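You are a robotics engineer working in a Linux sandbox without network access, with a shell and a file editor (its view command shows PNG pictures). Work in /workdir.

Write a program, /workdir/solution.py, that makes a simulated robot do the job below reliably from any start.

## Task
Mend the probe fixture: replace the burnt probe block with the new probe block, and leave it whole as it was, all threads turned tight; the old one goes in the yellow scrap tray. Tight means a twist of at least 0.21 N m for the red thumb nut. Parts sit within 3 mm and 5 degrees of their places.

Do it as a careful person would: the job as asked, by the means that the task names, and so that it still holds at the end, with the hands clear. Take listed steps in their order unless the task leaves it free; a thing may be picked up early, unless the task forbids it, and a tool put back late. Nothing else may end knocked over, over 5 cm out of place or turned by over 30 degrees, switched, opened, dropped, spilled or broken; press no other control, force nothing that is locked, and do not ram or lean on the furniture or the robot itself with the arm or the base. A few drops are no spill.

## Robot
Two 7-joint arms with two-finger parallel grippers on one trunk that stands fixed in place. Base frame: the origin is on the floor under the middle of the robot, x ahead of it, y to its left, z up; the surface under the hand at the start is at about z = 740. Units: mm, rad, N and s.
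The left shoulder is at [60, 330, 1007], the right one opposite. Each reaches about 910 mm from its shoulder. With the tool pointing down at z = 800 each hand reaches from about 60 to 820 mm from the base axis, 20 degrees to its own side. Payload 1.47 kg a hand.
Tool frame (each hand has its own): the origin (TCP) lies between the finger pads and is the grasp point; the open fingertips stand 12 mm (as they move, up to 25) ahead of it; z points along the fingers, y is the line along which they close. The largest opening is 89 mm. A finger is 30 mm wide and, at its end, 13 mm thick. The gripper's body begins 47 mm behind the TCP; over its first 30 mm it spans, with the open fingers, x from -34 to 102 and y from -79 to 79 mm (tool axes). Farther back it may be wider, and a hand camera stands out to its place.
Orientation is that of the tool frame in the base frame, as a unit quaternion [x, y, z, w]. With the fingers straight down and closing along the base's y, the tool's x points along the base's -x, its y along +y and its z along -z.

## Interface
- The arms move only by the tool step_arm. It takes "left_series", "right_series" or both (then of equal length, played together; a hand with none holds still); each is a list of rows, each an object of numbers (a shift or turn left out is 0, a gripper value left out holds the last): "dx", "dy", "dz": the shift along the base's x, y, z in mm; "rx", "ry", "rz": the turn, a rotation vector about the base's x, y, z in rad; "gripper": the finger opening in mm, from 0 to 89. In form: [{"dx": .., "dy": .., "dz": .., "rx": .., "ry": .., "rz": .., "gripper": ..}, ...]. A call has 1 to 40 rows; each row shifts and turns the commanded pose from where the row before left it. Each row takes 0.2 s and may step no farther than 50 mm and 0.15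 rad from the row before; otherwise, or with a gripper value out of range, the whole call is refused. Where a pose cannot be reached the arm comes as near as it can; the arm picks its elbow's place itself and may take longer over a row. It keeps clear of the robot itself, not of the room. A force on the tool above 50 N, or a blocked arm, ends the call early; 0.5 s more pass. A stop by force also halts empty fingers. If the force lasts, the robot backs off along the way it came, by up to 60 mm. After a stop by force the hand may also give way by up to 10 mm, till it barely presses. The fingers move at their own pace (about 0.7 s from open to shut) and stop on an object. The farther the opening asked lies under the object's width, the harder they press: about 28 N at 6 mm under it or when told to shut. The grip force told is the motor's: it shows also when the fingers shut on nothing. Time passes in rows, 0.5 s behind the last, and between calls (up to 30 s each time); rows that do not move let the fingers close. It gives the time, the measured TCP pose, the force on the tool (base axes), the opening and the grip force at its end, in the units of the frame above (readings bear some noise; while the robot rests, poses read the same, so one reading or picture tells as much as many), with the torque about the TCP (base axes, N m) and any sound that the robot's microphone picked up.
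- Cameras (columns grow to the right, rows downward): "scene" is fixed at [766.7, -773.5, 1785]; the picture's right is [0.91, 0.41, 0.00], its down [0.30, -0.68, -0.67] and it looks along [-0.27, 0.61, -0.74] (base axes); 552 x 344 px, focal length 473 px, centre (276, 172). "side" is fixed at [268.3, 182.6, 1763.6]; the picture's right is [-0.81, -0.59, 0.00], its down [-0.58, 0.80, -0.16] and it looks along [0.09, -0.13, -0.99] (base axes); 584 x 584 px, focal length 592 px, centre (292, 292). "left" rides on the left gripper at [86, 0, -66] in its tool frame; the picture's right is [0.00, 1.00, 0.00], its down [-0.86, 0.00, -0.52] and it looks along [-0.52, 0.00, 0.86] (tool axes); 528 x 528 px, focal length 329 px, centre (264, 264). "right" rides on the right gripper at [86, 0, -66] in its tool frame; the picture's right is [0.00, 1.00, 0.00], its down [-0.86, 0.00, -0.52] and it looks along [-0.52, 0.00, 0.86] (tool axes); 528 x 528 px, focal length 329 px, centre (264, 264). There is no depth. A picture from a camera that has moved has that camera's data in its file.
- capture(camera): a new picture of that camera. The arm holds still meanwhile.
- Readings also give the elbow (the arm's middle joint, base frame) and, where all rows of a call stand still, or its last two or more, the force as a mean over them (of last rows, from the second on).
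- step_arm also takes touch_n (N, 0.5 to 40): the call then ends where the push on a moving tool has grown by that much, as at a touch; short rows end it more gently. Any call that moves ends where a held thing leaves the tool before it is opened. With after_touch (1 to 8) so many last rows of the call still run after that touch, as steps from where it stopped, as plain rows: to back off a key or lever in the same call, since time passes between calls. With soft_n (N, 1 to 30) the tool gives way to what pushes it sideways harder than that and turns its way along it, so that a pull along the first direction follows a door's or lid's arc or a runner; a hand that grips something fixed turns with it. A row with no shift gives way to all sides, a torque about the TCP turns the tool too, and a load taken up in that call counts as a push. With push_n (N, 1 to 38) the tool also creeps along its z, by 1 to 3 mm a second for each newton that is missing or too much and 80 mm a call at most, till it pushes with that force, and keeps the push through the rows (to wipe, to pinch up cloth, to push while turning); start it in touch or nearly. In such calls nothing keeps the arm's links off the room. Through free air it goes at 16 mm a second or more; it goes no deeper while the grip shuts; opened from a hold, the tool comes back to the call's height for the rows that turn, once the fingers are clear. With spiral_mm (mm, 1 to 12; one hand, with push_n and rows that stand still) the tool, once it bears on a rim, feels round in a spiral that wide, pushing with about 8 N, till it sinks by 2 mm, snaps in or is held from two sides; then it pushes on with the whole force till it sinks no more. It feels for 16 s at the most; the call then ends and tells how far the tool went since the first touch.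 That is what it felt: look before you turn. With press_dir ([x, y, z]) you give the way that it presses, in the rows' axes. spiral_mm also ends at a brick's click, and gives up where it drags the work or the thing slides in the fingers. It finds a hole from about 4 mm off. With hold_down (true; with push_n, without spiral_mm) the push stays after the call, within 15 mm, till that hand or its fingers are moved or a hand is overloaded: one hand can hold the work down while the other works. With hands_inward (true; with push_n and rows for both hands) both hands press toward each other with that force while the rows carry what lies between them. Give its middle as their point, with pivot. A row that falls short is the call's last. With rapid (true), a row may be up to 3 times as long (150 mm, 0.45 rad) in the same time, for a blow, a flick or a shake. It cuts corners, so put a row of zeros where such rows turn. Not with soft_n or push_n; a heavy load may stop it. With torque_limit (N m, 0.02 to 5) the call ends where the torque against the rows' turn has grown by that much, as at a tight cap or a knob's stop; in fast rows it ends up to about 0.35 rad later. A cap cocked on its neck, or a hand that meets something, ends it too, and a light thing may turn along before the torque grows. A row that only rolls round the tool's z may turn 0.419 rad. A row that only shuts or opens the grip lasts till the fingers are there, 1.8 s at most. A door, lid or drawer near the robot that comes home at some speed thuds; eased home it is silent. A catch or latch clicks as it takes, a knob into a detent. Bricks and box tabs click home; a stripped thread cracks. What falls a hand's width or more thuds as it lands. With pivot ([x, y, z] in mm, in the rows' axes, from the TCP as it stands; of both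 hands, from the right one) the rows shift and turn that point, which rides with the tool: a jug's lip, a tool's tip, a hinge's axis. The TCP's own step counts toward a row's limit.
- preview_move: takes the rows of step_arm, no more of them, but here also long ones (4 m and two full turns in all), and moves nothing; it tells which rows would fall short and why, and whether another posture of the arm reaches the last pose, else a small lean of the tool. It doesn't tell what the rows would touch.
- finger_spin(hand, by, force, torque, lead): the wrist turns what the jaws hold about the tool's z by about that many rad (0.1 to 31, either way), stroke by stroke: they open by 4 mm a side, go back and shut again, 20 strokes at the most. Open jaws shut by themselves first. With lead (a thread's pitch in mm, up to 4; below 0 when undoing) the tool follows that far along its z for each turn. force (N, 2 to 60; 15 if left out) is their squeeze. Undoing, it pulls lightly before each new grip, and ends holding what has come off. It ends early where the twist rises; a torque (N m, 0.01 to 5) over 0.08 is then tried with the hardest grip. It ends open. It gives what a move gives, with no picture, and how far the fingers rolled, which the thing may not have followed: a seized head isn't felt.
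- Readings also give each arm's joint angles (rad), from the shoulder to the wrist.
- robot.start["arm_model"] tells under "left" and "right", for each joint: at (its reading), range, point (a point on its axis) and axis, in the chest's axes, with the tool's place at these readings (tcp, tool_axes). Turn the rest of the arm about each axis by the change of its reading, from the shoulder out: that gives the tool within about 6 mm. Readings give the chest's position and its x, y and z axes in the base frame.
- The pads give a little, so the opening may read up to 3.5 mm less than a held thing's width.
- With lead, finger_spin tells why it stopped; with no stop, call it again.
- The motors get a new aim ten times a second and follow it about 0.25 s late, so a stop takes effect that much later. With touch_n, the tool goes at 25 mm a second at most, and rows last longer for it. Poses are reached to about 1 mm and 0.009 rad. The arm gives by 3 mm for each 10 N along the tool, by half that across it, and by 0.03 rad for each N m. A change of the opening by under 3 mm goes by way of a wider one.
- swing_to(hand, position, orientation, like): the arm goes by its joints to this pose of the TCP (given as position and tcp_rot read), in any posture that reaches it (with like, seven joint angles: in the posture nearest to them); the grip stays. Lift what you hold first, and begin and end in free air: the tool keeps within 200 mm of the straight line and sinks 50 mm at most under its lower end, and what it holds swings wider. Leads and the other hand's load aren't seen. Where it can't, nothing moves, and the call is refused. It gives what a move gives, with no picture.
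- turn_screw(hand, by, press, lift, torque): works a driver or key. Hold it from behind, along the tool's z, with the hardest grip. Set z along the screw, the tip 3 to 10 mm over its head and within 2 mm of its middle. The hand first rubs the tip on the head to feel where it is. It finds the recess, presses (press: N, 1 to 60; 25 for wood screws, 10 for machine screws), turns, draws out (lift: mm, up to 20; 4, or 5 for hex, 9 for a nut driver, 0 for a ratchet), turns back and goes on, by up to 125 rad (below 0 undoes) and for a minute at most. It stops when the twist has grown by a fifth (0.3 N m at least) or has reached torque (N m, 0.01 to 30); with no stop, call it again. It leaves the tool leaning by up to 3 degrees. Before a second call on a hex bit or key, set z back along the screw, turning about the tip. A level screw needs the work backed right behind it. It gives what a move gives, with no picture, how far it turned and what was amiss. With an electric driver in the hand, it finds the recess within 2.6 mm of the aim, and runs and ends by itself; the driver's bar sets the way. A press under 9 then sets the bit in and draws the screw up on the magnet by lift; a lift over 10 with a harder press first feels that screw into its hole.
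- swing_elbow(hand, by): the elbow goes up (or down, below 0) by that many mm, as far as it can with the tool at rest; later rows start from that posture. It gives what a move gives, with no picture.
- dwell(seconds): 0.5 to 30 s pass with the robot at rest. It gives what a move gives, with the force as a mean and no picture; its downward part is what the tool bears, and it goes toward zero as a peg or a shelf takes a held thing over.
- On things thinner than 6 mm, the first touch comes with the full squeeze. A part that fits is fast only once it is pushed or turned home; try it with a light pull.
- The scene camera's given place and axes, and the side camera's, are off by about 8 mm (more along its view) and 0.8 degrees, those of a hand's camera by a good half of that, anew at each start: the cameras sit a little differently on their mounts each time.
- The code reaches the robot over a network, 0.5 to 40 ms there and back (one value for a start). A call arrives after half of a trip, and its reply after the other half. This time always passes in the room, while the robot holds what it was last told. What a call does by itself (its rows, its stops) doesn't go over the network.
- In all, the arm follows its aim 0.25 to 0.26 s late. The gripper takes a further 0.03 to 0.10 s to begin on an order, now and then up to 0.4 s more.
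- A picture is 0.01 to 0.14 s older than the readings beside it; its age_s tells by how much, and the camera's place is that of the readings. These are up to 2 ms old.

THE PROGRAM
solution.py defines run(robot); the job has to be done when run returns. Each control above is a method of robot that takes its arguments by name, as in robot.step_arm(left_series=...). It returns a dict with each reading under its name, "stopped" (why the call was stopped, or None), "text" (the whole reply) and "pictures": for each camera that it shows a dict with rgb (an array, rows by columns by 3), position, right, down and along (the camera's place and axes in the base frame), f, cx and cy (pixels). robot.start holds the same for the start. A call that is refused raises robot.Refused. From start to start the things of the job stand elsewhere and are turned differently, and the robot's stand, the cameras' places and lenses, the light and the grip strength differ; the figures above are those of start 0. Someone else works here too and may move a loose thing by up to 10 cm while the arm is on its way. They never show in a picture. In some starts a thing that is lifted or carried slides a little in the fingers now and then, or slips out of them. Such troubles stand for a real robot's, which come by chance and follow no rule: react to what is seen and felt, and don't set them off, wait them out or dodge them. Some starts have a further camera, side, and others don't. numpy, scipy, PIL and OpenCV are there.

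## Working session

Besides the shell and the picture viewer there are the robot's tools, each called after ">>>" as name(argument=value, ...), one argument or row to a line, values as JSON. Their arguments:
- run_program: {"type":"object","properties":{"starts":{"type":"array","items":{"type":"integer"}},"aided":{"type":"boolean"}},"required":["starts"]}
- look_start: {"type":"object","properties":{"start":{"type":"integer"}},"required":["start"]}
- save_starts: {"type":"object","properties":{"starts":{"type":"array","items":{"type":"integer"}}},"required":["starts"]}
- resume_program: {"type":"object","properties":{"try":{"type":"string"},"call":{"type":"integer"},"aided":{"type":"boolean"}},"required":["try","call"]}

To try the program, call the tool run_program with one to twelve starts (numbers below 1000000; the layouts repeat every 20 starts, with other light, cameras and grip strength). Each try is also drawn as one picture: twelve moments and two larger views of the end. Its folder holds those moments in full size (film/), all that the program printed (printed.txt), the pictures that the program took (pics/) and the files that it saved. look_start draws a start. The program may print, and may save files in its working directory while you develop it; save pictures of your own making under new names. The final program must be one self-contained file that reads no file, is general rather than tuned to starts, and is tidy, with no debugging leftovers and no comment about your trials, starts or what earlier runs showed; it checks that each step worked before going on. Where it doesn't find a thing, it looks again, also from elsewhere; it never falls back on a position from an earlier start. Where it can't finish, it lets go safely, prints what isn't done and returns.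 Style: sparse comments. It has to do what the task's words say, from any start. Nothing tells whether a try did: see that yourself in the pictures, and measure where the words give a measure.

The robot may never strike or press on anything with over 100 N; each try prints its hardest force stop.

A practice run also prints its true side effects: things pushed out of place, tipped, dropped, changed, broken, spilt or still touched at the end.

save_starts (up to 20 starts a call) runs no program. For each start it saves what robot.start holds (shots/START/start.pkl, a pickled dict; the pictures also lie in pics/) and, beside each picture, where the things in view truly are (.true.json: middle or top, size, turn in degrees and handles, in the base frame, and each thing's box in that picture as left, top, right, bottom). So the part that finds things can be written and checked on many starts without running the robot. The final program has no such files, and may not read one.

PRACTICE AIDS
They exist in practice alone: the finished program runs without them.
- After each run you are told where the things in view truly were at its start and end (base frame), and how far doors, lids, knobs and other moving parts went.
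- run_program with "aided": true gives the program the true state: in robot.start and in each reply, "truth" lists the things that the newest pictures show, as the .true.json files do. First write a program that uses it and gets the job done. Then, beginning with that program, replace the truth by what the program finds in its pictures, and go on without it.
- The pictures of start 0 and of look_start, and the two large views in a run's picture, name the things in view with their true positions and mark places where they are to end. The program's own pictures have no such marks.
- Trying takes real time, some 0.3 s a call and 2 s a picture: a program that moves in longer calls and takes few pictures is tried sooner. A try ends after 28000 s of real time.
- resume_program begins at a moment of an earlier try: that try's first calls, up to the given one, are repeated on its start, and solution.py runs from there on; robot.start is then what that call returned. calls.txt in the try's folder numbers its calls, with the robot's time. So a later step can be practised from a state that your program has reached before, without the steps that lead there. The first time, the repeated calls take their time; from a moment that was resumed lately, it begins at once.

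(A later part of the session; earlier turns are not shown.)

```bash
cd /workdir && ls && ls runs | tail -30 && cat dev/task.py
```

```text
dev
lib_explore.py
my
pics
runs
shots
solution.py
start0
t2.py
t3.py
t4.py
t5.py
t_cal.py
tools_lay.py
tools_m.py
tools_mont.py
tools_sum.py
013_start0
014_start0
015_start20
015_start21
016_start22
016_start23
016_start24
016_start25
016_start26
016_start27
017_start28
017_start29
017_start30
017_start31
017_start32
017_start33
017_start34
017_start35
017_start36
017_start37
017_start38
017_start39
018_start20
018_start35
018_start36
018_start37
018_start39
018_start45
018_start47
018_start51


# Moving

class Trouble(Exception):
    """A step did not work."""


class Arm:
    def __init__(self, robot, name, readings):
        self.robot, self.name, self.readings = robot, name, readings
        self.side = 1 if name == "right" else -1
        self.shoulder = np.add(robot.start["arm_model"][name]["point"][0], readings["chest position"])[:2]
        self.camera = Camera(robot.start["pictures"][name])
        self.first_view = View(robot.start["pictures"][name], self.camera)
        self.load = None
        self.sync()

    def read(self, what):
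        return self.readings[f"{self.name}_{what}"]

    def call(self, control, **arguments):
        reply = getattr(self.robot, control)(**arguments)
        self.readings.update(reply)
        return reply

    def look(self):
        self.call("dwell", seconds=0.5)
        return View(self.call("capture", camera=self.name)["pictures"][self.name], self.camera)

    @property
    def pose(self):
        pose = frame(self.read("position"))
        pose[:3, :3] = Rotation.from_quat(self.read("tcp_rot")).as_matrix() @ FLIP
        return pose

    def yaw_for(self, position, wrist):
        x, y = np.array(position[:2]) - self.shoulder
        return np.arctan2(y, x) - self.side * (wrist + PI)

    def wrist_for(self, pose):
        position, yaw, _ = split(pose)
        return wrap(self.side * (self.yaw_for(position, 0) - yaw))

    def upright(self, position, wrist):
        return frame(position, self.yaw_for(position, wrist))

    def unwound(self, pose, wrist=0.0):
        """Position, lean and the yaw that keeps the wrist within half a turn of this angle."""
        position, _, lean = split(pose)
        return np.r_[position, self.yaw_for(position, wrist + wrap(self.wrist_for(pose) - wrist)), lean]

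    @staticmethod
    def wound(state):
        return frame(state[:3], state[3], state[4:])

    @property
    def aim(self):
        return self.wound(self.state)

    def sync(self):
        self.state = self.unwound(self.pose, self.read("joint angles")[6])

    def move(self, *targets, step=40.0, rest=0, **options):
        """Go through poses and finger openings. True if a touch or torque limit ended it."""
        rows, state = [], self.state
        for target in targets:
            if np.isscalar(target):
                rows.append({"gripper": float(target)})
                continue
            change = self.unwound(target) - state
            rolls = norm(change[:3]) + 1000 * (norm(change[4:]) + norm(state[4:])) < 1e-3
            turns = (abs(change[3]) + norm(change[4:])) / (0.4 if rolls else 0.14)
            count = int(np.ceil(max(norm(change[:3]) / step, turns) - 1e-6))
            for _ in range(count):
                before, state = self.wound(state), state + change / count
                after = self.wound(state)
                turn = Rotation.from_matrix(after[:3, :3] @ before[:3, :3].T).as_rotvec()
                values = np.round(np.r_[change[:3] / count, turn], 6).tolist()
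                rows.append(dict(zip(("dx", "dy", "dz", "rx", "ry", "rz"), values)))
        rows += [{"dx": 0.0}] * rest
        for first in range(0, len(rows), 40):
            stopped = self.call("step_arm", **{self.name + "_series": rows[first:first + 40]}, **options)["stopped"]
            if stopped:
                self.sync()
                if "asked" in stopped or "spiral_mm" in options:
                    return True
                raise Trouble(stopped)
        self.state = state
        if "push_n" in options:
            self.sync()
        elif norm(self.pose[:3, 3] - state[:3]) > 10:
            self.sync()
            raise Trouble(f"the {self.name} hand fell short of its place")
        return False

    def settle(self, pose, **options):
        self.move(pose, **options)
        for _ in range(3):
            error = inv(pose) @ self.pose
            if np.abs(error[:3, 3]).max() < 0.4 and abs(error[1, 0]) < 0.005 and tilt(error) < 0.008:
                break
            self.state += 0.7 * (self.unwound(self.pose) - self.state)
            self.move(pose)


# The job

class Part:
    def __init__(self, name, shape, grasp_height=0.0, pose=None):
        self.name, self.shape, self.grasp_height, self.pose = name, shape, grasp_height, pose
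        self.model = [(shape, frame())]
        self.solid = PINNED_BLOCK if shape is BLOCK else shape
        self.width = 2 * shape.half[1]
        self.open, self.shut = self.width + (11 if shape.round else 16), self.width - 8
        self.held = None

    def off(self, goal):
        """Distance and angle from a pose; the turn of a round part does not count."""
        error = inv(goal) @ self.pose
        return norm(error[:3, 3]), max(tilt(error), 0 if self.shape.round else abs(split(error)[1]))


LEVEL = [6, 6, 0.4, 0.004, 0.004, 0.15]
ANYHOW = [8, 8, 8, 0.3, 0.3, 0.3]
UNMOVED = [0.3, 0.3, 0.3, 0.004, 0.004, 0.004]
SLID = [4, 0.3, 3, 0.004, 0.15, 0.004]
MOUNT = [4, 4, 6, 0.012, 0.012, 0.012]
STROKE = 2.2
PITCH = 1.0
THREAD = 6.4
TIGHT = (0.38, 0.33, 0.3, 0.28, 0.26, 0.25, 0.24)


def fingertips(opening):
    return np.interp(opening, (0, 20, 44, 56, 70, 89), (24.4, 25.2, 23.8, 22.0, 18.6, 12.2))


def hand_points(opening):
    tip, side = -fingertips(opening), opening / 2
    finger = [(x, side + y, tip + z) for x in (-15, -7, 0, 7, 15) for y, z in ((1, 0), (7, 0), (13, 0), (22, 25))]
    body = [(x, y, 47) for x, y in ((34, 0), (34, 45), (20, 79), (-20, 79), (-34, 45), (-70, 20), (-104, 20))]
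    return np.vstack([np.array(finger + body), np.array(finger + body) * [1, -1, 1]])


class Job:
    def __init__(self, robot):
        readings = dict(robot.start)
        self.left, self.right = Arm(robot, "left", readings), Arm(robot, "right", readings)
        self.table, self.fixture = 740.0, None
        self.nuts = [Part("thumb nut", NUT, 30.0) for _ in NUT_SEATS]
        self.plate = Part("guard plate", PLATE, 24.0)
        self.old, self.new = Part("burnt block", BLOCK, 35.5), Part("new block", BLOCK, 35.5)
        self.tray = Part("scrap tray", TRAY)
        self.parts = self.nuts + [self.plate, self.old, self.new]
        self.overviews = [self.left.first_view]

    def log(self, *words):  # DBG
        show = lambda w: ("[%.1f %.1f %.1f y%.1f t%.1f]" % (*w[:3, 3], np.degrees(split(w)[1]), np.degrees(tilt(w))) if np.shape(w) == (4, 4) else "%.2f" % w if isinstance(w, float) else w)  # DBG
        print("%.0f" % self.left.readings["time_s"], *map(show, words))  # DBG

    def steps(self):
        return [("find the fixture", self.find_fixture),
                ("find the new block", lambda: self.find(self.left, self.new, apply(self.fixture, (190, -30, 0)))),
                ("take off the first nut", lambda: self.take_nut_off(0)),
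                ("take off the second nut", lambda: self.take_nut_off(1)),
                ("take off the guard plate", lambda: self.bring(self.left, self.plate, self.table_spot)),
                ("put the burnt block in the scrap tray", self.scrap_old_block),
                ("fit the new block", lambda: self.bring(self.left, self.new, lambda _: self.fixture, 8)),
                ("refit the guard plate", lambda: self.bring(self.left, self.plate, lambda _: self.fixture @ PLATE_SEAT, 22)),
                ("screw the first nut tight", lambda: self.put_nut_on(0)),
                ("screw the second nut tight", lambda: self.put_nut_on(1))]

    # What is known of the bench

    def ground(self, points, skip=None, margin=0.0):
        """The height of the highest known thing under each point."""
        solids = [(shape, self.fixture @ seat) for shape, seat in FIXED]
        solids += [(part.solid, part.pose) for part in self.parts if part is not skip and part.pose is not None]
        if self.tray.pose is not None:
            solids += [(shape, self.tray.pose @ seat) for shape, seat in TRAY_WALLS]
        height = np.full(points.shape[:-1], self.table)
        for shape, pose in solids:
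            top = apply(pose, shape.vertices)[:, 2].max()
            height = np.where(shape.covers(pose, points, margin), np.maximum(height, top), height)
        return height

    def seen_free(self, points):
        """Points in front of bare table in one of the overviews."""
        free = np.zeros(points.shape[:-1], bool)
        for view in self.overviews:
            pixels = view.project(points)
            free |= view.shows(pixels) & (pick(view.bare_table(), pixels) > 0)
        return free

    def hand_cost(self, arm, hand, part):
        points = apply(hand, hand_points(part.open))
        clash, near = (max(0.0, (self.ground(points, part, margin) + 1 - points[:, 2]).max()) for margin in (1.5, 6))
        high = (points[:, 2] > hand[2, 3] + 30) & (self.ground(points, part) == self.table)
        unknown = (high & ~self.seen_free(points)).sum() if arm is self.left else 0
        wrist = abs(arm.wrist_for(hand))
        return (5 * clash + min(near, 4) + 0.15 * unknown
                + 0.2 * wrist + 3 * max(0.0, wrist - 2.2) + 100 * max(0.0, wrist - 2.65))

    # Finding things

    def travel(self, arm, pose, opening=None):
        """Move the empty hand over everything on the bench."""
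        up, over = (raised(end, max(0.0, self.table + 145 - end[2, 3])) for end in (arm.aim, pose))
        if norm(pose[:2, 3] - arm.aim[:2, 3]) < 1 and pose[2, 3] > self.table + 128:
            up, over = raised(arm.aim, max(0.0, pose[2, 3] - arm.aim[2, 3])), pose
        arm.move(up, *([] if opening is None else [opening]), over, pose)

    def park(self, arm):
        middle = -100 if self.fixture is None else self.fixture[1, 3]
        y = min(middle - 400, -460) if arm is self.right else middle + 350
        self.travel(arm, arm.upright((330, y, self.table + 320), -1.8))

    def look_around(self, arm, place):
        other = (self.left if arm is self.right else self.right).pose[1, 3]
        y = min(place[1], other - 310) if arm is self.right else np.clip(place[1], other + 310, other + 780)
        offset = np.array([place[0], y]) - arm.shoulder
        position = np.r_[arm.shoulder + offset * np.clip(norm(offset), 280, 590) / norm(offset), self.table + 305]
        wrists = np.array([-2.1, 0.0, 2.1]) * (1 if arm.wrist_for(arm.aim) < 0 else -1)
        views = []
        for wrist in wrists:
            self.travel(arm, arm.upright(position, wrist), None if arm.load or views else 89)
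            views.append(arm.look())
            if arm.load:
                views[-1].hide(arm.load.solid, arm.pose @ arm.load.held)
        if arm is self.left and not arm.load:
            self.overviews = self.overviews[:4] + views
        return views

    def find_fixture(self):
        arm = self.left
        self.park(self.right)
        views = [arm.first_view, self.right.first_view]
        for place in ((450, 0), (520, 200), (420, -150), None):
            guesses = search(ASSEMBLY, views, grid((500, 0, self.table + FIXTURE_HEIGHT), 400, 8), 2)
            fits = [fit(ASSEMBLY, guess, views, [10, 10, 15, 0.001, 0.001, 0.1], 15) for guess in guesses]
            pose, support = max(fits, key=lambda result: result[1], default=(None, 0))
            self.log("coarse", pose, support)  # DBG
            if support > 0.33 and self.calibrate(pose):
                return
            if place:
                views = self.look_around(arm, place)
        raise Trouble("the fixture was not seen")

    def survey(self, arm, pose):
        views = []
        for wrist, (x, y) in ((-2.2, (0, 55)), (-0.9, (-40, -50)), (0.6, (10, -55)), (2.1, (-40, 50))):
            self.travel(arm, arm.upright(pose[:3, 3] + [0, 0, 150], wrist) @ frame((x, -arm.side * y, 0)))
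            views.append(arm.look())
        return views

    def calibrate(self, pose):
        """Measure the fixture and the left camera's mount together, from all sides and by a touch."""
        arm = self.left
        self.table = pose[2, 3] - FIXTURE_HEIGHT
        views = self.survey(arm, pose)
        arm.camera.mount = np.zeros(6)
        for reach in (15, 6):
            pose, support = fit(ASSEMBLY, pose, views, [10, 10, 10, 1e-4, 1e-4, 0.1], reach, MOUNT)
        pose = toward_red(pose, RED_MARK, views)
        self.log("calibrated", pose, support, np.round(arm.camera.mount * [1, 1, 1, 100, 100, 100], 1))  # DBG
        if pose is None or support < 0.6:
            return False
        head = apply(pose @ NUT_SEATS[0], (0, 0, NUT.height + fingertips(0)))
        above = arm.upright(head + [0, 0, 22], STROKE)
        self.travel(arm, above, 0)
        if not arm.move(raised(above, -44), step=2, touch_n=3):
            return False
        shift = arm.pose[2, 3] - head[2]
        arm.move(raised(arm.aim, 15), 89)
        pose = raised(pose, shift)
        self.table = pose[2, 3] - FIXTURE_HEIGHT
        for turn in (PI, 0):
            arm.move(pose @ frame((0, 0, 90), turn))
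            views.append(arm.look())
        for reach in (8, 3):
            pose, support = fit(ASSEMBLY, pose, views + [arm.first_view], [5, 5, 0.01, 1e-4, 1e-4, 0.05], reach, MOUNT)
        self.log("touched", shift, pose, support, np.round(arm.camera.mount * [1, 1, 1, 100, 100, 100], 1))  # DBG
        self.fixture = self.old.pose = pose
        self.plate.pose = pose @ PLATE_SEAT
        for nut, seat in zip(self.nuts, NUT_SEATS):
            nut.pose = pose @ seat
        return support > 0.6

    def oriented(self, part, pose, views):
        """Of the two poses with the same outline, the one that agrees with the red end or the last known turn."""
        if part.shape is BLOCK:
            red = toward_red(pose, RED_STRIPE, views)
            return pose if red is None and part is self.old else red
        if part.pose is not None and pose[:2, 0] @ part.pose[:2, 0] < 0:
            return pose @ frame(yaw=PI)
        return pose

    def find(self, arm, part, place=None):
        place = part.pose[:3, 3] if place is None else place
        for shift in ((0, 0), (-90, 110), (90, 110), (-90, -110), (90, -110), (0, 260)):
            centre = np.r_[place[:2] + shift, 0]
            if self.recognise(part, self.look_around(arm, centre), centre, 300):
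                return
        raise Trouble(f"the {part.name} was not found")

    def recognise(self, part, views, centre, radius):
        spots = grid(centre, radius, 5 if part.shape.round else 7)
        spots[:, 2] = self.table if part is self.tray else self.ground(spots, part)
        others = [other.pose[:3, 3] for other in self.parts
< truncated lines 359-402 >
... / 6 + lift
                    if goal is not None and not part.shape.round:
                        cost += self.hand_cost(arm, goal @ grasp, part)
                    options.append((cost, grasp))
        cost, grasp = min(options, key=lambda option: option[0])
        self.log("  grasp", part.name, grasp, float(cost), float(arm.wrist_for(part.pose @ grasp)))  # DBG
        if cost > 40 or tilt(part.pose) > 0.7:
            raise Trouble(f"the {part.name} lies where it cannot be gripped")
        return grasp

    def take(self, arm, part, goal):
        grasp = self.best_grasp(arm, part, goal)
        hand = part.pose @ grasp
        self.travel(arm, hand @ frame((0, 0, 55)), part.open)
        if not self.track(part, arm.look()) or norm((part.pose @ grasp - hand)[:3, 3]) > 15:
            self.find(arm, part)
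            raise Trouble(f"the {part.name} was not where it had been")
        hand = part.pose @ grasp
        arm.settle(hand @ frame((0, 0, part.solid.height + 30 - part.grasp_height)))
        blocked = arm.move(hand, step=4, touch_n=6)
        if blocked or not self.track(part, arm.look()) or norm((part.pose @ grasp - hand)[:3, 3]) > 3:
            arm.move(arm.aim @ frame((0, 0, 40)), step=15)
            raise Trouble(f"the fingers did not get round the {part.name}")
        arm.move(part.shut, rest=1)
        self.note_hold(arm, part)

    def note_hold(self, arm, part):
        if abs(arm.read("opening") - part.width + 1) > 3.5:
            raise Trouble(f"the fingers did not close on the {part.name}")
        (x, _, z), yaw, lean = split(inv(arm.pose) @ part.pose)
        yaw = 0 if part.shape.round else PI * np.round(yaw / PI)
        part.held, arm.load = frame((x, 0, z), yaw, lean * [0, 1, 0]), part
        part.pose = arm.pose @ part.held
        self.log("  holds", part.name, part.held, arm.read("opening"), arm.read("gripper_force"))  # DBG

    def still_holds(self, arm):
        """Keep the load's pose up to date; a load that is gone is dropped from the books."""
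        part = arm.load
        if part:
            part.pose = arm.pose @ part.held
            if arm.read("opening") < part.width - 5.5:
                arm.load = None
        return arm.load is not None

    def measure_hold(self, arm, part):
        view = arm.look()
        pose, support = fit(part.model, arm.pose @ part.held, [view], UNMOVED, 1.5)
        self.log("  in hand", inv(arm.pose) @ pose, support, arm.read("opening"), arm.read("gripper_force"))  # DBG
        for change in ([0, 0, 0, 0, 0, 0], [0, 0, -4, 0, 0.2, 0], [0, 0, -4, 0, -0.2, 0]):
            if support < 0.75:
                slid, better = fit(part.model, nudged(arm.pose @ part.held, change), [view], SLID, 8)
                self.log("  slid?", inv(arm.pose) @ slid, better)  # DBG
                if better > support + 0.1:
                    pose, support = slid, better
        if support > 0.4:
            part.held = inv(arm.pose) @ pose
        view.hide(part.solid, arm.pose @ part.held)
        return view

    def carry(self, arm, part, hand):
        """Lift the load and take it to this pose of the hand, just clear of what lies between."""
        start, end = arm.state, arm.unwound(hand)
        count = int(max(norm(end[:2] - start[:2]) / 11, abs(end[3] - start[3]) / 0.12, norm(end[4:] - start[4:]) / 0.1)) + 1
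        path = np.array([start + (end - start) * i / count for i in range(count + 1)])
        for state in path:
            points = apply(arm.wound(state), np.vstack([apply(part.held, part.shape.base), hand_points(part.width)]))
            state[2] += (np.maximum(self.ground(points, part, 8), self.table + 30) + 9 - points[:, 2]).max()
        path[-1, 2] = max(path[-1, 2], end[2])
        path[0, 2] = max(path[0, 2], start[2])
        index = np.arange(count + 1)
        path[:, 2] = (path[:, 2] - 10 * np.abs(index - index[:, None])).max(1)
        if arm.move(arm.wound(path[0]), step=5, touch_n=15):
            raise Trouble(f"the {part.name} is stuck")
        if self.still_holds(arm):
            arm.move(*map(arm.wound, path[1:]), step=15.5)
        if not self.still_holds(arm):
            raise Trouble(f"the {part.name} slipped")

    def hand_for(self, arm, part, goal):
        if not part.shape.round:
            return goal @ inv(part.held)
        hands = [goal @ frame(yaw=turn) @ inv(part.held) for turn in np.arange(12) * PI / 6]
        return min(hands, key=lambda hand: self.hand_cost(arm, hand, part)
                   + 0.5 * abs(arm.wrist_for(hand) - arm.wrist_for(arm.aim)))

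    def put(self, arm, part, goal, entry):
        """Lower the load to its goal and let go. entry: how far it must slide into or onto something."""
        self.carry(arm, part, raised(self.hand_for(arm, part, goal), entry + 9))
        view = self.measure_hold(arm, part)
        if part is self.old:
            self.check_tray(arm, view)
        hand = self.hand_for(arm, part, goal)
        if arm.aim[2, 3] > hand[2, 3] + entry + 20:
            if arm.move(raised(hand, entry + 8), step=4, touch_n=6):
                self.parts.append(Part("obstacle", PINNED_BLOCK, pose=goal if goal[2, 3] < self.table + 2 else None))
                raise Trouble(f"something is in the way of the {part.name}")
        if entry:
            arm.settle(raised(hand, entry + 4), step=8)
        else:
            arm.move(raised(hand, 4), step=8)
        arm.move(raised(arm.aim, -entry - 9), step=1.5, touch_n=4)

        def gap():
            if not self.still_holds(arm):
                raise Trouble(f"the {part.name} slipped")
            self.log("  gap", float(part.pose[2, 3] - goal[2, 3]), np.round(arm.pose[:2, 3] - hand[:2, 3], 1), arm.read("ft_force"))  # DBG
            return part.pose[2, 3] - goal[2, 3]

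        if entry and gap() > 3:
            arm.move(rest=7, push_n=7, soft_n=1.5)
        if entry and gap() > 3:
            arm.move(rest=2, push_n=8, spiral_mm=3.5)
            self.log("  spiral", self.left.readings["text"].split("\n")[-1:])  # DBG
        if gap() > (3 if entry else 9):
            raise Trouble(f"the {part.name} did not go down into its place")
        self.let_go(arm)
        part.pose = goal

    def let_go(self, arm):
        part, arm.load = arm.load, None
        arm.move(part.open)
        arm.move(raised(arm.aim, 22), step=8)
        arm.move(raised(arm.aim, 30))

    def bring(self, arm, part, place, entry=0):
        """Get the part to the pose that place gives for it, looking for it anew whenever it gets away."""
        for attempt in range(8):
            try:
                goal = place(part)
                if not arm.load:
                    self.take(arm, part, goal)
                self.put(arm, part, goal, entry)
                seen = self.track(part, arm.look(), [3, 3, 1.5, 0.02, 0.02, 0.05])
                distance, angle = part.off(goal)
                if seen and distance < (3 if entry else 8) and angle < (0.07 if entry else 0.2):
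                    part.pose = frame((*part.pose[:2, 3], goal[2, 3]), split(part.pose)[1])
                    return
                raise Trouble(f"the {part.name} is not in its place")
            except Trouble as trouble:
                self.log("TROUBLE", trouble)  # DBG
                self.recover(arm, part, trouble)
        raise Trouble(f"the {part.name} could not be put in its place")

    def recover(self, arm, part, trouble):
        if self.still_holds(arm):
            arm.move(raised(arm.aim, 4), step=2)
        elif "was not where" not in str(trouble):
            arm.move(max(part.open, arm.read("opening")))
            arm.move(raised(arm.aim, 30), step=10)
            self.find(arm, part)

    def table_spot(self, part):
        """A bare place on the table near the fixture and well away from its edge and from other things."""
        spots = grid(apply(self.fixture, (280, 0, -FIXTURE_HEIGHT)), 140, 20)
        spots = spots[norm(spots[:, :2] - self.left.shoulder, axis=1).clip(300, 620)
                      == norm(spots[:, :2] - self.left.shoulder, axis=1)]
        options = []
        for turn in (0, PI / 2, -PI / 2):
            pose = frame(yaw=split(self.fixture)[1] + turn)
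            cost = norm(spots - self.fixture[:3, 3], axis=1) + 30 * abs(turn)
            for margin, weight in ((-10, 5000), (25, 5000), (45, 2000), (70, 500), (100, 250)):
                points = spots[:, None] + apply(pose, part.shape.ring(margin, 0, 48))
                cost += weight * (~self.seen_free(points) | (self.ground(points, part, 5) > self.table)).mean(1)
            options.append((cost.min(), frame(spots[cost.argmin()]) @ pose))
        cost, pose = min(options, key=lambda option: option[0])
        self.log("spot", pose, float(cost))  # DBG
        return pose

    # The nuts

    def nut_hand(self, seat, height, wrist):
        return self.left.upright(apply(self.fixture @ seat, (0, 0, self.nuts[0].grasp_height + height)), wrist)

    def pulls_free(self):
        arm = self.left
        height = arm.pose[2, 3]
        arm.move(raised(arm.aim, 3.5), rest=2)
        self.log("  pull", arm.read("ft_force")[2], arm.pose[2, 3] - height, arm.read("opening"))  # DBG
        return arm.read("ft_force")[2] > -3 and arm.pose[2, 3] > height + 1.5

    def take_nut_off(self, index):
        arm, nut, seat = self.left, self.nuts[index], NUT_SEATS[index]
        height = 0.0
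        self.travel(arm, self.nut_hand(seat, 22, -STROKE), nut.open)
        arm.settle(self.nut_hand(seat, 19, -STROKE))
        if arm.move(self.nut_hand(seat, 0, -STROKE), step=4, touch_n=6):
            raise Trouble("the fingers did not get round a nut")
        try:
            for _ in range(20):
                arm.move(nut.shut, self.nut_hand(seat, height, STROKE))
                if self.pulls_free():
                    break
                arm.move(nut.open, self.nut_hand(seat, height + 0.7, STROKE), self.nut_hand(seat, height + 0.7, -STROKE))
                height = min(height + PITCH * STROKE / PI, THREAD)
            else:
                raise Trouble("a nut would not come off")
            nut.pose = raised(arm.pose, -nut.grasp_height)
            self.note_hold(arm, nut)
            self.measure_hold(arm, nut)
        except Trouble as trouble:
            self.log("TROUBLE", trouble)  # DBG
            self.recover(arm, nut, trouble)
        self.bring(arm, nut, lambda _: self.fixture @ frame((seat[0, 3], -52, 0)))

    def put_nut_on(self, index):
        arm, nut, seat = self.left, self.nuts[index], NUT_SEATS[index]
        for _ in range(3):
            self.bring(arm, nut, lambda _: self.fixture @ raised(seat, THREAD), 6)
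            if self.screw_down(nut, seat):
                return
        raise Trouble("a nut would not go down tight")

    def screw_down(self, nut, seat):
        arm, height, engaged = self.left, THREAD, False
        self.travel(arm, self.nut_hand(seat, height + 22, STROKE))
        arm.settle(self.nut_hand(seat, height + 19, STROKE))
        if arm.move(self.nut_hand(seat, height, STROKE), step=4, touch_n=6):
            return False
        for stroke in range(22):
            arm.move(nut.open, self.nut_hand(seat, height, arm.wrist_for(arm.aim)),
                     self.nut_hand(seat, height, STROKE), nut.shut)
            if not engaged:
                if stroke > 4:
                    break
                arm.move(self.nut_hand(seat, height, -STROKE), push_n=5)
                engaged = not self.pulls_free()
                arm.move(raised(arm.aim, -3.5))
            elif arm.move(self.nut_hand(seat, height, -STROKE), torque_limit=0.12) or stroke > 14:
                self.log("  torque stop at stroke", stroke, height)  # DBG
                if self.tighten(nut, seat, height):
                    arm.move(raised(arm.aim, 25), step=8)
                    self.travel(arm, self.nut_hand(seat, 40, -0.8), 60)
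                    nut.pose = self.fixture @ seat
                    seen = self.track(nut, arm.look(), [0.3, 0.3, 4, 0.004, 0.004, 0.01])
                    return seen and nut.off(self.fixture @ seat)[0] < 1.6
            height = max(height - engaged * PITCH * STROKE / PI, 0.0)
        arm.move(nut.open)
        return False

    def tighten(self, nut, seat, height):
        arm, reached = self.left, 0
        for torque in TIGHT:
            arm.move(nut.open, self.nut_hand(seat, height, arm.wrist_for(arm.aim)), self.nut_hand(seat, height, 1.0))
            reply = arm.call("finger_spin", hand=arm.name, by=2.0, force=25, lead=PITCH, torque=torque)
            arm.sync()
            reached += "rose to the torque" in reply["text"]
            self.log("  spin", torque, reached, arm.read("opening"), reply["text"].split("1.0]]")[-1].replace("\n", "|")[:200])  # DBG
            if reached == 2:
                break
        arm.move(nut.open)
        return reached == 2

    # The burnt block

    def scrap_old_block(self):
        arm = self.right
        self.park(self.left)
        views = self.survey(arm, self.fixture) + [arm.first_view]
        for reach in (15, 5):
            _, support = fit(ASSEMBLY[:1], self.fixture, views, [1, 1, 0.3, 1e-4, 1e-4, 0.002], reach, MOUNT)
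        self.log("right camera", _, support, np.round(arm.camera.mount * [1, 1, 1, 100, 100, 100], 1))  # DBG
        beside = apply(self.fixture, (-260, 0, 0))
        if not self.recognise(self.tray, views, beside, 200):
            self.find(arm, self.tray, beside)
        self.bring(arm, self.old, self.tray_spot)
        self.park(arm)

    def check_tray(self, arm, view):
        known = self.tray.pose
        if not self.track(self.tray, view):
            self.find(arm, self.tray)
        if self.tray.off(known)[0] > 10:
            raise Trouble("the tray has moved")

    def tray_spot(self, part):
        pose = frame((*self.tray.pose[:2, 3], self.table + 4), split(self.tray.pose)[1])
        return pose if pose[:2, 0] @ part.pose[:2, 0] > 0 else pose @ frame(yaw=PI)

    def withdraw(self):
        for arm in (self.right, self.left):
            try:
                if self.still_holds(arm):
                    part = arm.load
                    self.put(arm, part, self.table_spot(part), 0)
                self.park(arm)
            except Trouble as trouble:
                print(f"The {arm.name} hand could not withdraw: {trouble}")


def run(robot):
    job = Job(robot)
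    steps = job.steps()
    for done, (name, step) in enumerate(steps):
        try:
            job.log("==", name, "elbows", job.left.read("elbow")[2], job.right.read("elbow")[2])  # DBG
            step()
        except (Trouble, robot.Refused) as trouble:
            print(f"Could not {name}: {trouble}.")
            print("Not done: " + "; ".join(name for name, _ in steps[done:]) + ".")
            break
    else:
        print("The new block is fitted, both nuts are tight and the burnt block is in the scrap tray.")
    job.withdraw()
```

```bash
cd /workdir && cat dev/vision.py && cat dev/build.py dev/tail.py dev/rec.py
```

```text
"""Mend the probe fixture: swap the burnt probe block for the new one."""
import cv2
import numpy as np
from scipy.spatial.transform import Rotation

PI = np.pi
FLIP = np.diag([-1.0, 1.0, -1.0])  # tool axes to hand axes, whose z is up when the fingers point down
inv = np.linalg.inv
norm = np.linalg.norm


# Geometry: poses are 4 x 4 matrices in the base frame.

def frame(position=(0, 0, 0), yaw=0.0, lean=(0, 0, 0)):
    pose = np.eye(4)
    c, s = np.cos(yaw), np.sin(yaw)
    pose[:3, :3] = cv2.Rodrigues(np.array(lean, float))[0] @ [[c, -s, 0], [s, c, 0], [0, 0, 1]]
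    pose[:3, 3] = position
    return pose


def split(pose):
    """Position, yaw and lean, as frame takes them."""
    axis = np.array([-pose[1, 2], pose[0, 2], 0.0])
    lean = axis * tilt(pose) / max(norm(axis), 1e-9)
    level = frame(lean=-lean) @ pose
    return pose[:3, 3].copy(), np.arctan2(level[1, 0], level[0, 0]), lean


def tilt(pose):
    return np.arctan2(norm(pose[:2, 2]), pose[2, 2])


def nudged(pose, change):
    return pose @ frame(change[:3], lean=change[3:6])


def raised(pose, height):
    return frame((0, 0, height)) @ pose


def apply(pose, points):
    return np.asarray(points, float) @ pose[:3, :3].T + pose[:3, 3]


def wrap(angle):
    return (angle + PI) % (2 * PI) - PI


class Shape:
    """A convex solid of one colour, standing on its origin, with rounded corners and bevelled edges."""

    def __init__(self, colour, length, width, height, corner=0.0, bevel=0.0, foot=None):
        self.colour, self.half, self.height = colour, np.array([length, width]) / 2, height
        self.round = corner * 2 >= length
        rise, inset = foot or (bevel, bevel)
        levels = {(0.0, inset), (rise, 0.0), (height - bevel, 0.0), (height, bevel)}
        arc = np.linspace(0, PI / 2, 8 if self.round else 3)
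        vertices = []
        for z, cut in levels:
            radius = max(corner - cut, 0.0)
            quarter = self.half - cut - radius + radius * np.c_[np.cos(arc), np.sin(arc)]
            vertices += [(x * i, y * j, z) for x, y in quarter for i in (-1, 1) for j in (-1, 1)]
        self.vertices = np.unique(np.round(vertices, 3), axis=0)
        xs, ys = (np.linspace(-half, half, int(half / 6) + 2) for half in self.half)
        self.base = np.array([(x, y, 0) for x in xs for y in ys]) * (0.75 if self.round else 1)

    def ring(self, margin=0.0, z=0.0, count=24):
        angle = np.arange(count) * 2 * PI / count
        unit = np.c_[np.cos(angle), np.sin(angle)]
        if not self.round:
            unit /= np.abs(unit).max(1, keepdims=True)
        return np.c_[unit * (self.half + margin), np.full(count, z)]

    def covers(self, pose, points, margin=0.0):
        """Which points lie over or under the solid."""
        hull = cv2.convexHull(apply(pose, self.vertices)[:, :2].astype(np.float32))[:, 0]
        along = np.roll(hull, -1, 0) - hull
        normal = np.c_[along[:, 1], -along[:, 0]] / (norm(along, axis=1)[:, None] + 1e-9)
        return (points[..., :2] @ normal.T - (hull * normal).sum(1)).max(-1) <= margin


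SLAB = Shape("brown", 216, 146, 5, bevel=0.4)
PLATE = Shape("green", 176, 56, 10)
NUT = Shape("red", 27.7, 27.7, 19.1, corner=13.85, foot=(7.6, 6))
BLOCK = Shape("beige", 90, 44, 22, corner=1.0, bevel=0.7)
TRAY = Shape("yellow", 160, 130, 28, corner=10, bevel=1.0)
PINNED_BLOCK = Shape(None, 90, 44, 36)
BLOCK_IN_POCKET = [(Shape("beige", 90, 44, 15, corner=1.0, bevel=0.7), frame((0, 0, 7)))]
TRAY_WALLS = [(Shape(None, 160, 130, 4), frame())]
TRAY_WALLS += [(Shape(None, 8, 130, 28), frame((x, 0, 0))) for x in (-76, 76)]
TRAY_WALLS += [(Shape(None, 160, 8, 28), frame((0, y, 0))) for y in (-61, 61)]

# The fixture's frame lies in the middle of its top, with x toward the red mark.
FIXTURE_HEIGHT = 50
SLAB_SEAT = frame((0, 0, -SLAB.height))
PLATE_SEAT = frame((0, 0, 22))
NUT_SEATS = [frame((72, 0, 32)), frame((-72, 0, 32))]
ASSEMBLY = [(SLAB, SLAB_SEAT), (PLATE, PLATE_SEAT)] + [(NUT, seat) for seat in NUT_SEATS]
FIXED = [(Shape(None, 226, 156, FIXTURE_HEIGHT), frame((0, 0, -FIXTURE_HEIGHT))),
         (Shape(None, 280, 30, 10), frame((0, 0, -FIXTURE_HEIGHT))), (Shape(None, 100, 52, 8), frame())]
FIXED += [(Shape(None, 8, 8, 44), frame((x, 0, 0))) for x in (-72, 72)]
RED_MARK = [(x, y, 0) for x in (38, 44) for y in (36, 42, 48)]
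RED_STRIPE = [(41, y, 22) for y in range(-16, 17, 4)]


# Seeing

class Camera:
    def __init__(self, picture):
        rgb = picture["rgb"][::3, ::3].reshape(-1, 3).astype(np.float32)
        high, low = rgb.max(1), rgb.min(1)
        grey = np.median(rgb[(high > 60) & (high - low < 0.25 * high)], 0)
        self.balance = grey.mean() / grey
        self.mount = np.zeros(6)


class View:
    def __init__(self, picture, camera):
        self.camera, self.f = camera, picture["f"]
        self.centre = np.array([picture["cx"], picture["cy"]]) - 0.5
        self.nominal = frame(picture["position"])
        u, _, v = np.linalg.svd(np.c_[picture["right"], picture["down"], picture["along"]])
        self.nominal[:3, :3] = u @ v
        self.rgb = (picture["rgb"] * camera.balance / 255).astype(np.float32)
        self.size = np.array(self.rgb.shape[1::-1])
        smooth = cv2.GaussianBlur(self.rgb, (0, 0), 0.7)
        hue, sat, val = cv2.split(cv2.cvtColor(smooth, cv2.COLOR_RGB2HSV))
        warm = smooth[..., 0] > 1.21 * smooth[..., 1]
        grey = (sat < 0.1) & (val > 0.22)
        self.level = np.median(val[grey]) if grey.sum() > 2000 else 0.6
        self.sat, self.val = sat, val
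        dark = (val < 0.5 * self.level) & (sat * val < 0.06 * self.level) | (val < 0.22 * self.level)
        dark[:int(0.52 * self.size[1])] = False
        self.fingers = cv2.dilate(cv2.morphologyEx(dark.astype(np.uint8), cv2.MORPH_OPEN, np.ones((5, 5))),
                                  np.ones((3, 3))).astype(np.float32)
        red = ((hue < 14) | (hue > 335)) & (sat > 0.22)
        masks = {"red": red,
                 "green": (hue > 70) & (hue < 180) & (sat > 0.14),
                 "brown": (hue > 16) & (hue < 38) & (sat > 0.3),
                 "yellow": (hue > 34) & (hue < 58) & (sat > 0.55),
                 "beige": (hue > 20) & (hue < 62) & (sat > 0.11) & (sat < 0.46) & ~warm
                 & (sat * val > 0.05 * self.level) | red}
        self.masks = {name: (mask & ~dark & (val > 0.15 * self.level)).astype(np.float32)
                      for name, mask in masks.items()}

    @property
    def pose(self):
        return nudged(self.nominal, self.camera.mount)

    def project(self, points, pose=None):
        pose = self.pose if pose is None else pose
        local = (points - pose[:3, 3]) @ pose[:3, :3]
        return local[..., :2] / np.maximum(local[..., 2:], 1.0) * self.f + self.centre

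    def shows(self, pixels, border=2):
        inside = ((pixels > border) & (pixels < self.size - 1 - border)).all(-1)
        return inside & (pick(self.fingers, pixels) == 0)

    def votes(self, colour, points):
        """1 where a point has the colour, -1 where it has not, 0 where it is out of sight."""
        pixels = self.project(points)
        return (2 * pick(self.masks[colour], pixels) - 1) * self.shows(pixels)

    def edges(self, shape, pose, reach):
        """Look for the shape's outline within reach (mm) of where it would be at this pose."""
        corners = self.project(apply(pose, shape.vertices))
        hull = cv2.convexHull(corners.astype(np.float32), returnPoints=False).ravel()
        a, b = hull, np.roll(hull, -1)
        along = corners[b] - corners[a]
        length = norm(along, axis=1)
        ends = np.cumsum(np.minimum(length, 600))
        station = np.arange(0.5, 120) * ends[-1] / 120
        side = np.searchsorted(ends, station)
        share = (1 - (ends[side] - station) / np.minimum(length[side], 600))[:, None]
        points = shape.vertices[a[side]] * (1 - share) + shape.vertices[b[side]] * share
        normal = np.c_[along[side, 1], -along[side, 0]] / length[side, None]
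        pixels = self.project(apply(pose, points))
        distance = norm(pose[:3, 3] - self.pose[:3, 3])
        span = int(np.clip(reach * self.f / distance, 3, 45))
        steps = np.arange(-span - 3, span + 3.01, 0.5)
        k = np.arange(6, len(steps) - 6)

        def either_side(image):
            total = np.cumsum(sample(image, pixels, normal, np.r_[steps[0], steps]), 1)
            return (total[:, k - 1] - total[:, k - 6]) / 5, (total[:, k + 7] - total[:, k + 2]) / 5

        within, beyond = either_side(self.masks[shape.colour])
        contrast = norm(np.subtract(*either_side(self.rgb)), axis=2) / self.level
        score = within * (0.4 * (1 - beyond) + 0.6 * contrast / (contrast + 0.08))
        best = (score - 0.15 * np.abs(steps[k]) / span).argmax(1)
        found = pixels + steps[k][best, None] * normal
        strip = sample(self.rgb, found, normal, np.arange(-3, 3.01, 0.25))
        inner, outer = strip[:, :3].mean(1, keepdims=True), strip[:, -3:].mean(1, keepdims=True)
        blend = ((strip - outer) * (inner - outer)).sum(2) / (((inner - outer) ** 2).sum(2) + 1e-9)
        found += (np.clip(blend, 0, 1).sum(1, keepdims=True) * 0.25 - 3.125) * normal
        good = (score.max(1) > 0.36) & self.shows(found + 3 * normal) & self.shows(found)
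        visible = self.shows(pixels + 3 * normal) & self.shows(pixels)
        weight = np.sqrt(min(1.0, ends[-1] / 120 / 4))
        return points[good], found[good], normal[good] * weight, weight, visible.sum()

    def hide(self, shape, pose):
        hull = cv2.convexHull(self.project(apply(pose, shape.vertices)).astype(np.int32))
        cv2.fillConvexPoly(self.fingers, hull, 1.0)

    def bare_table(self):
        if "table" not in self.masks:
            light = np.log(cv2.GaussianBlur(self.val, (0, 0), 1.3) + 0.02)
            slope = np.hypot(*np.gradient(light))
            plain = ((self.sat < 0.11) & (self.val > 0.45 * self.level) & (slope < 0.022)).astype(np.uint8)
            _, labels = cv2.connectedComponents(cv2.morphologyEx(plain, cv2.MORPH_OPEN, np.ones((9, 9))), connectivity=4)
            areas = np.bincount(labels[:self.size[1] * 2 // 3].ravel(), minlength=2)
            table = (labels == 1 + areas[1:].argmax()).astype(np.uint8)
            self.masks["table"] = cv2.morphologyEx(table, cv2.MORPH_CLOSE, np.ones((11, 11))).astype(np.float32)
        return self.masks["table"]


def pick(image, pixels):
    column, row = np.moveaxis(np.clip(pixels + 0.5, 0, np.array(image.shape[1::-1]) - 1).astype(int), -1, 0)
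    return image[row, column]


def sample(image, pixels, normal, steps):
    where = (pixels[:, None] + steps[:, None] * normal[:, None]).astype(np.float32)
    return cv2.remap(image, where, None, cv2.INTER_LINEAR, borderMode=cv2.BORDER_REPLICATE)


def fit(model, pose, views, spread, reach=10.0, mount_spread=None):
    """Fit the outlines of a model, a list of (shape, seat), to the views.

    spread: how far the pose may be off, in its own axes. With mount_spread the camera is calibrated too.
    Returns the pose and the share of the visible outline that was found.
    """
    camera = views[0].camera
    mount = camera.mount.copy()
    scale = np.r_[spread, mount_spread] if mount_spread is not None else np.array(spread, float)
    x = np.zeros(len(scale))

    def misses(x, edges):
        change = x * scale
        placed = nudged(pose, change)
        eyes = {view: nudged(view.nominal, mount + change[6:]) if len(x) > 6 else view.pose for view in views}
        return np.concatenate([((view.project(apply(placed @ seat, points), eyes[view]) - found) * normal).sum(1)
                               for view, seat, (points, found, normal, _, _) in edges])

    for width in (reach, 0.7 * reach, 0.4 * reach, 0.2 * reach, 1.0, 1.0):
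        placed = nudged(pose, x * scale)
        edges = [(view, seat, view.edges(shape, placed @ seat, width)) for view in views for shape, seat in model]
        for _ in range(4):
            miss = misses(x, edges)
            if len(miss) < 10:
                return pose, 0.0
            slope = np.array([(misses(x + 1e-4 * unit, edges) - miss) / 1e-4 for unit in np.eye(len(x))]).T
            trust = 1 / (1 + (miss / max(0.5, 1.5 * np.median(np.abs(miss)) * (width > 1))) ** 2)
            x -= np.linalg.solve(slope.T * trust @ slope + np.eye(len(x)), slope.T * trust @ miss + x)
        if len(x) > 6:
            camera.mount = mount + (x * scale)[6:]
    weights = np.concatenate([np.full(len(e[0]), e[3]) for _, _, e in edges])
    hits = (np.abs(misses(x, edges)) < 1.3 * weights).sum()
    return nudged(pose, x * scale), hits / max(sum(e[4] for _, _, e in edges), 40 * len(edges))


def search(model, views, spots, count=4):
    """The level poses at these spots that best match the model's colours."""
    shape, seat = model[0]
    probes = apply(seat, shape.ring(-0.35 * shape.half.min(), shape.height / 2, 8))
    near = sum(np.maximum(view.votes(shape.colour, spots[:, None] + probes * [0.5, 0.5, 1]), 0).sum(1) for view in views)
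    spots = spots[np.argsort(-near)[:min(1500, (near > 0).sum())]]
    if not len(spots):
        return []
    yaws = [0.0] if shape.round else np.arange(18) * PI / 18
    scores = np.zeros((len(spots), len(yaws)))
    for i, yaw in enumerate(yaws):
        for shape, seat in model:
            for sign, margin in ((1, -5), (-1, 4 + 0.35 * shape.height)):
                points = spots[:, None] + apply(frame(yaw=yaw) @ seat, shape.ring(margin, 0.6 * shape.height, 16))
                scores[:, i] += sign * sum(view.votes(shape.colour, points).mean(1) for view in views)
    poses = []
    while len(poses) < count and scores.max() > 0:
        spot, turn = np.unravel_index(scores.argmax(), scores.shape)
        poses.append(frame(spots[spot], yaws[turn]))
        scores[norm(spots[:, :2] - spots[spot, :2], axis=1) < 25] = 0
    return poses


def grid(centre, radius, step):
    steps = np.arange(-radius, radius + 1, step)
    return np.array(centre, float)[:3] + np.array([(x, y, 0) for x in steps for y in steps])


def toward_red(pose, points, views):
    """The pose or its half turn, whichever has these points red; None if neither has."""
    options = [pose, pose @ frame(yaw=PI)]
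    reds = [sum((view.votes("red", apply(option, points)) > 0).mean() for view in views) for option in options]
    return options[int(np.argmax(reds))] if abs(reds[0] - reds[1]) > 0.3 else None
import sys,re
s=open('/workdir/dev/vision.py').read()+open('/workdir/dev/task.py').read()
if 'final' in sys.argv:
    s=''.join(l for l in s.splitlines(True) if not l.rstrip().endswith('# DBG'))
    s=re.sub(r'\n\n\n(    (def|#|@))',r'\n\n\1',s)
elif len(sys.argv)>1: s+='\n\n'+open(sys.argv[1]).read()
open('/workdir/solution.py','w').write(s); compile(s,'solution.py','exec'); print(len(s.splitlines()),'lines')
import pickle as _pk
_rec, _n = [], {}
_vi, _fit, _run = View.__init__, fit, run
def _view_init(self, picture, camera):
    _vi(self, picture, camera)
    self.key = np.array(picture["position"])
View.__init__ = _view_init
def fit(model, pose, views, spread, reach=10.0, mount_spread=None):
    import sys
    mount = views[0].camera.mount.copy()
    out = _fit(model, pose, views, spread, reach, mount_spread)
    names = {id(v): k for k, v in globals().items() if isinstance(v, Shape)}
    _rec.append(dict(by=sys._getframe(1).f_code.co_name, model=[(names.get(id(s), 'POCKET'), t) for s, t in model], pose=pose, views=[v.key for v in views], spread=spread, reach=reach, ms=mount_spread, mount=mount, balance=views[0].camera.balance, out=out))
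    return out
def run(robot):
    try: _run(robot)
    finally: _pk.dump(_rec, open('fits.pkl', 'wb'))
_calls = []
_call = Arm.call
def _rec_call(self, control, **a):
    reply = _call(self, control, **a)
    _calls.append((self.name, control, {k: (len(v) if k.endswith('series') else v) for k, v in a.items()}, {k: v for k, v in reply.items() if k not in ('pictures', 'text')}, reply['text'][-150:]))
    return reply
Arm.call = _rec_call
_run2 = run
def run(robot):
    try: _run2(robot)
    finally: _pk.dump(_calls, open('calls.pkl', 'wb'))
import sys,pickle,glob,json,numpy as np
sys.path.insert(0,'/workdir/dev')
from draw import *
ns={}
exec(open('/workdir/dev/vision.py').read()+open('/workdir/dev/task.py').read(),ns)
globals().update({k:v for k,v in ns.items() if not k.startswith('__')})
class Run:
    def __init__(s,name):
        s.dir=glob.glob('/workdir/runs/*%s'%name)[-1] if '_' not in name else '/workdir/runs/'+name
        s.fits=pickle.load(open(s.dir+'/fits.pkl','rb'))
        s.files=sorted(glob.glob(s.dir+'/pics/*left.png')+glob.glob(s.dir+'/pics/*right.png'))
        s.pos=np.array([json.load(open(f[:-4]+'.json'))['position'] for f in s.files])
    def file(s,key,after=0):
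        d=np.linalg.norm(s.pos-key,axis=1); return s.files[int(d.argmin())]
    def views(s,r):
        out=[]
        cam=None
        for k in r['views']:
            p=picture(s.file(k))
            if cam is None: cam=Camera(p); cam.balance=r['balance']; cam.mount=r['mount'].copy()
            v=View(p,cam); v.file=s.file(k); out.append(v)
        return out
    def model(s,r): return [(BLOCK_IN_POCKET[0][0] if n=='POCKET' else ns[n],t) for n,t in r['model']]
def show(w): return "[%.1f %.1f %.1f y%.1f t%.1f]" % (*w[:3, 3], np.degrees(split(w)[1]), np.degrees(tilt(w)))
```

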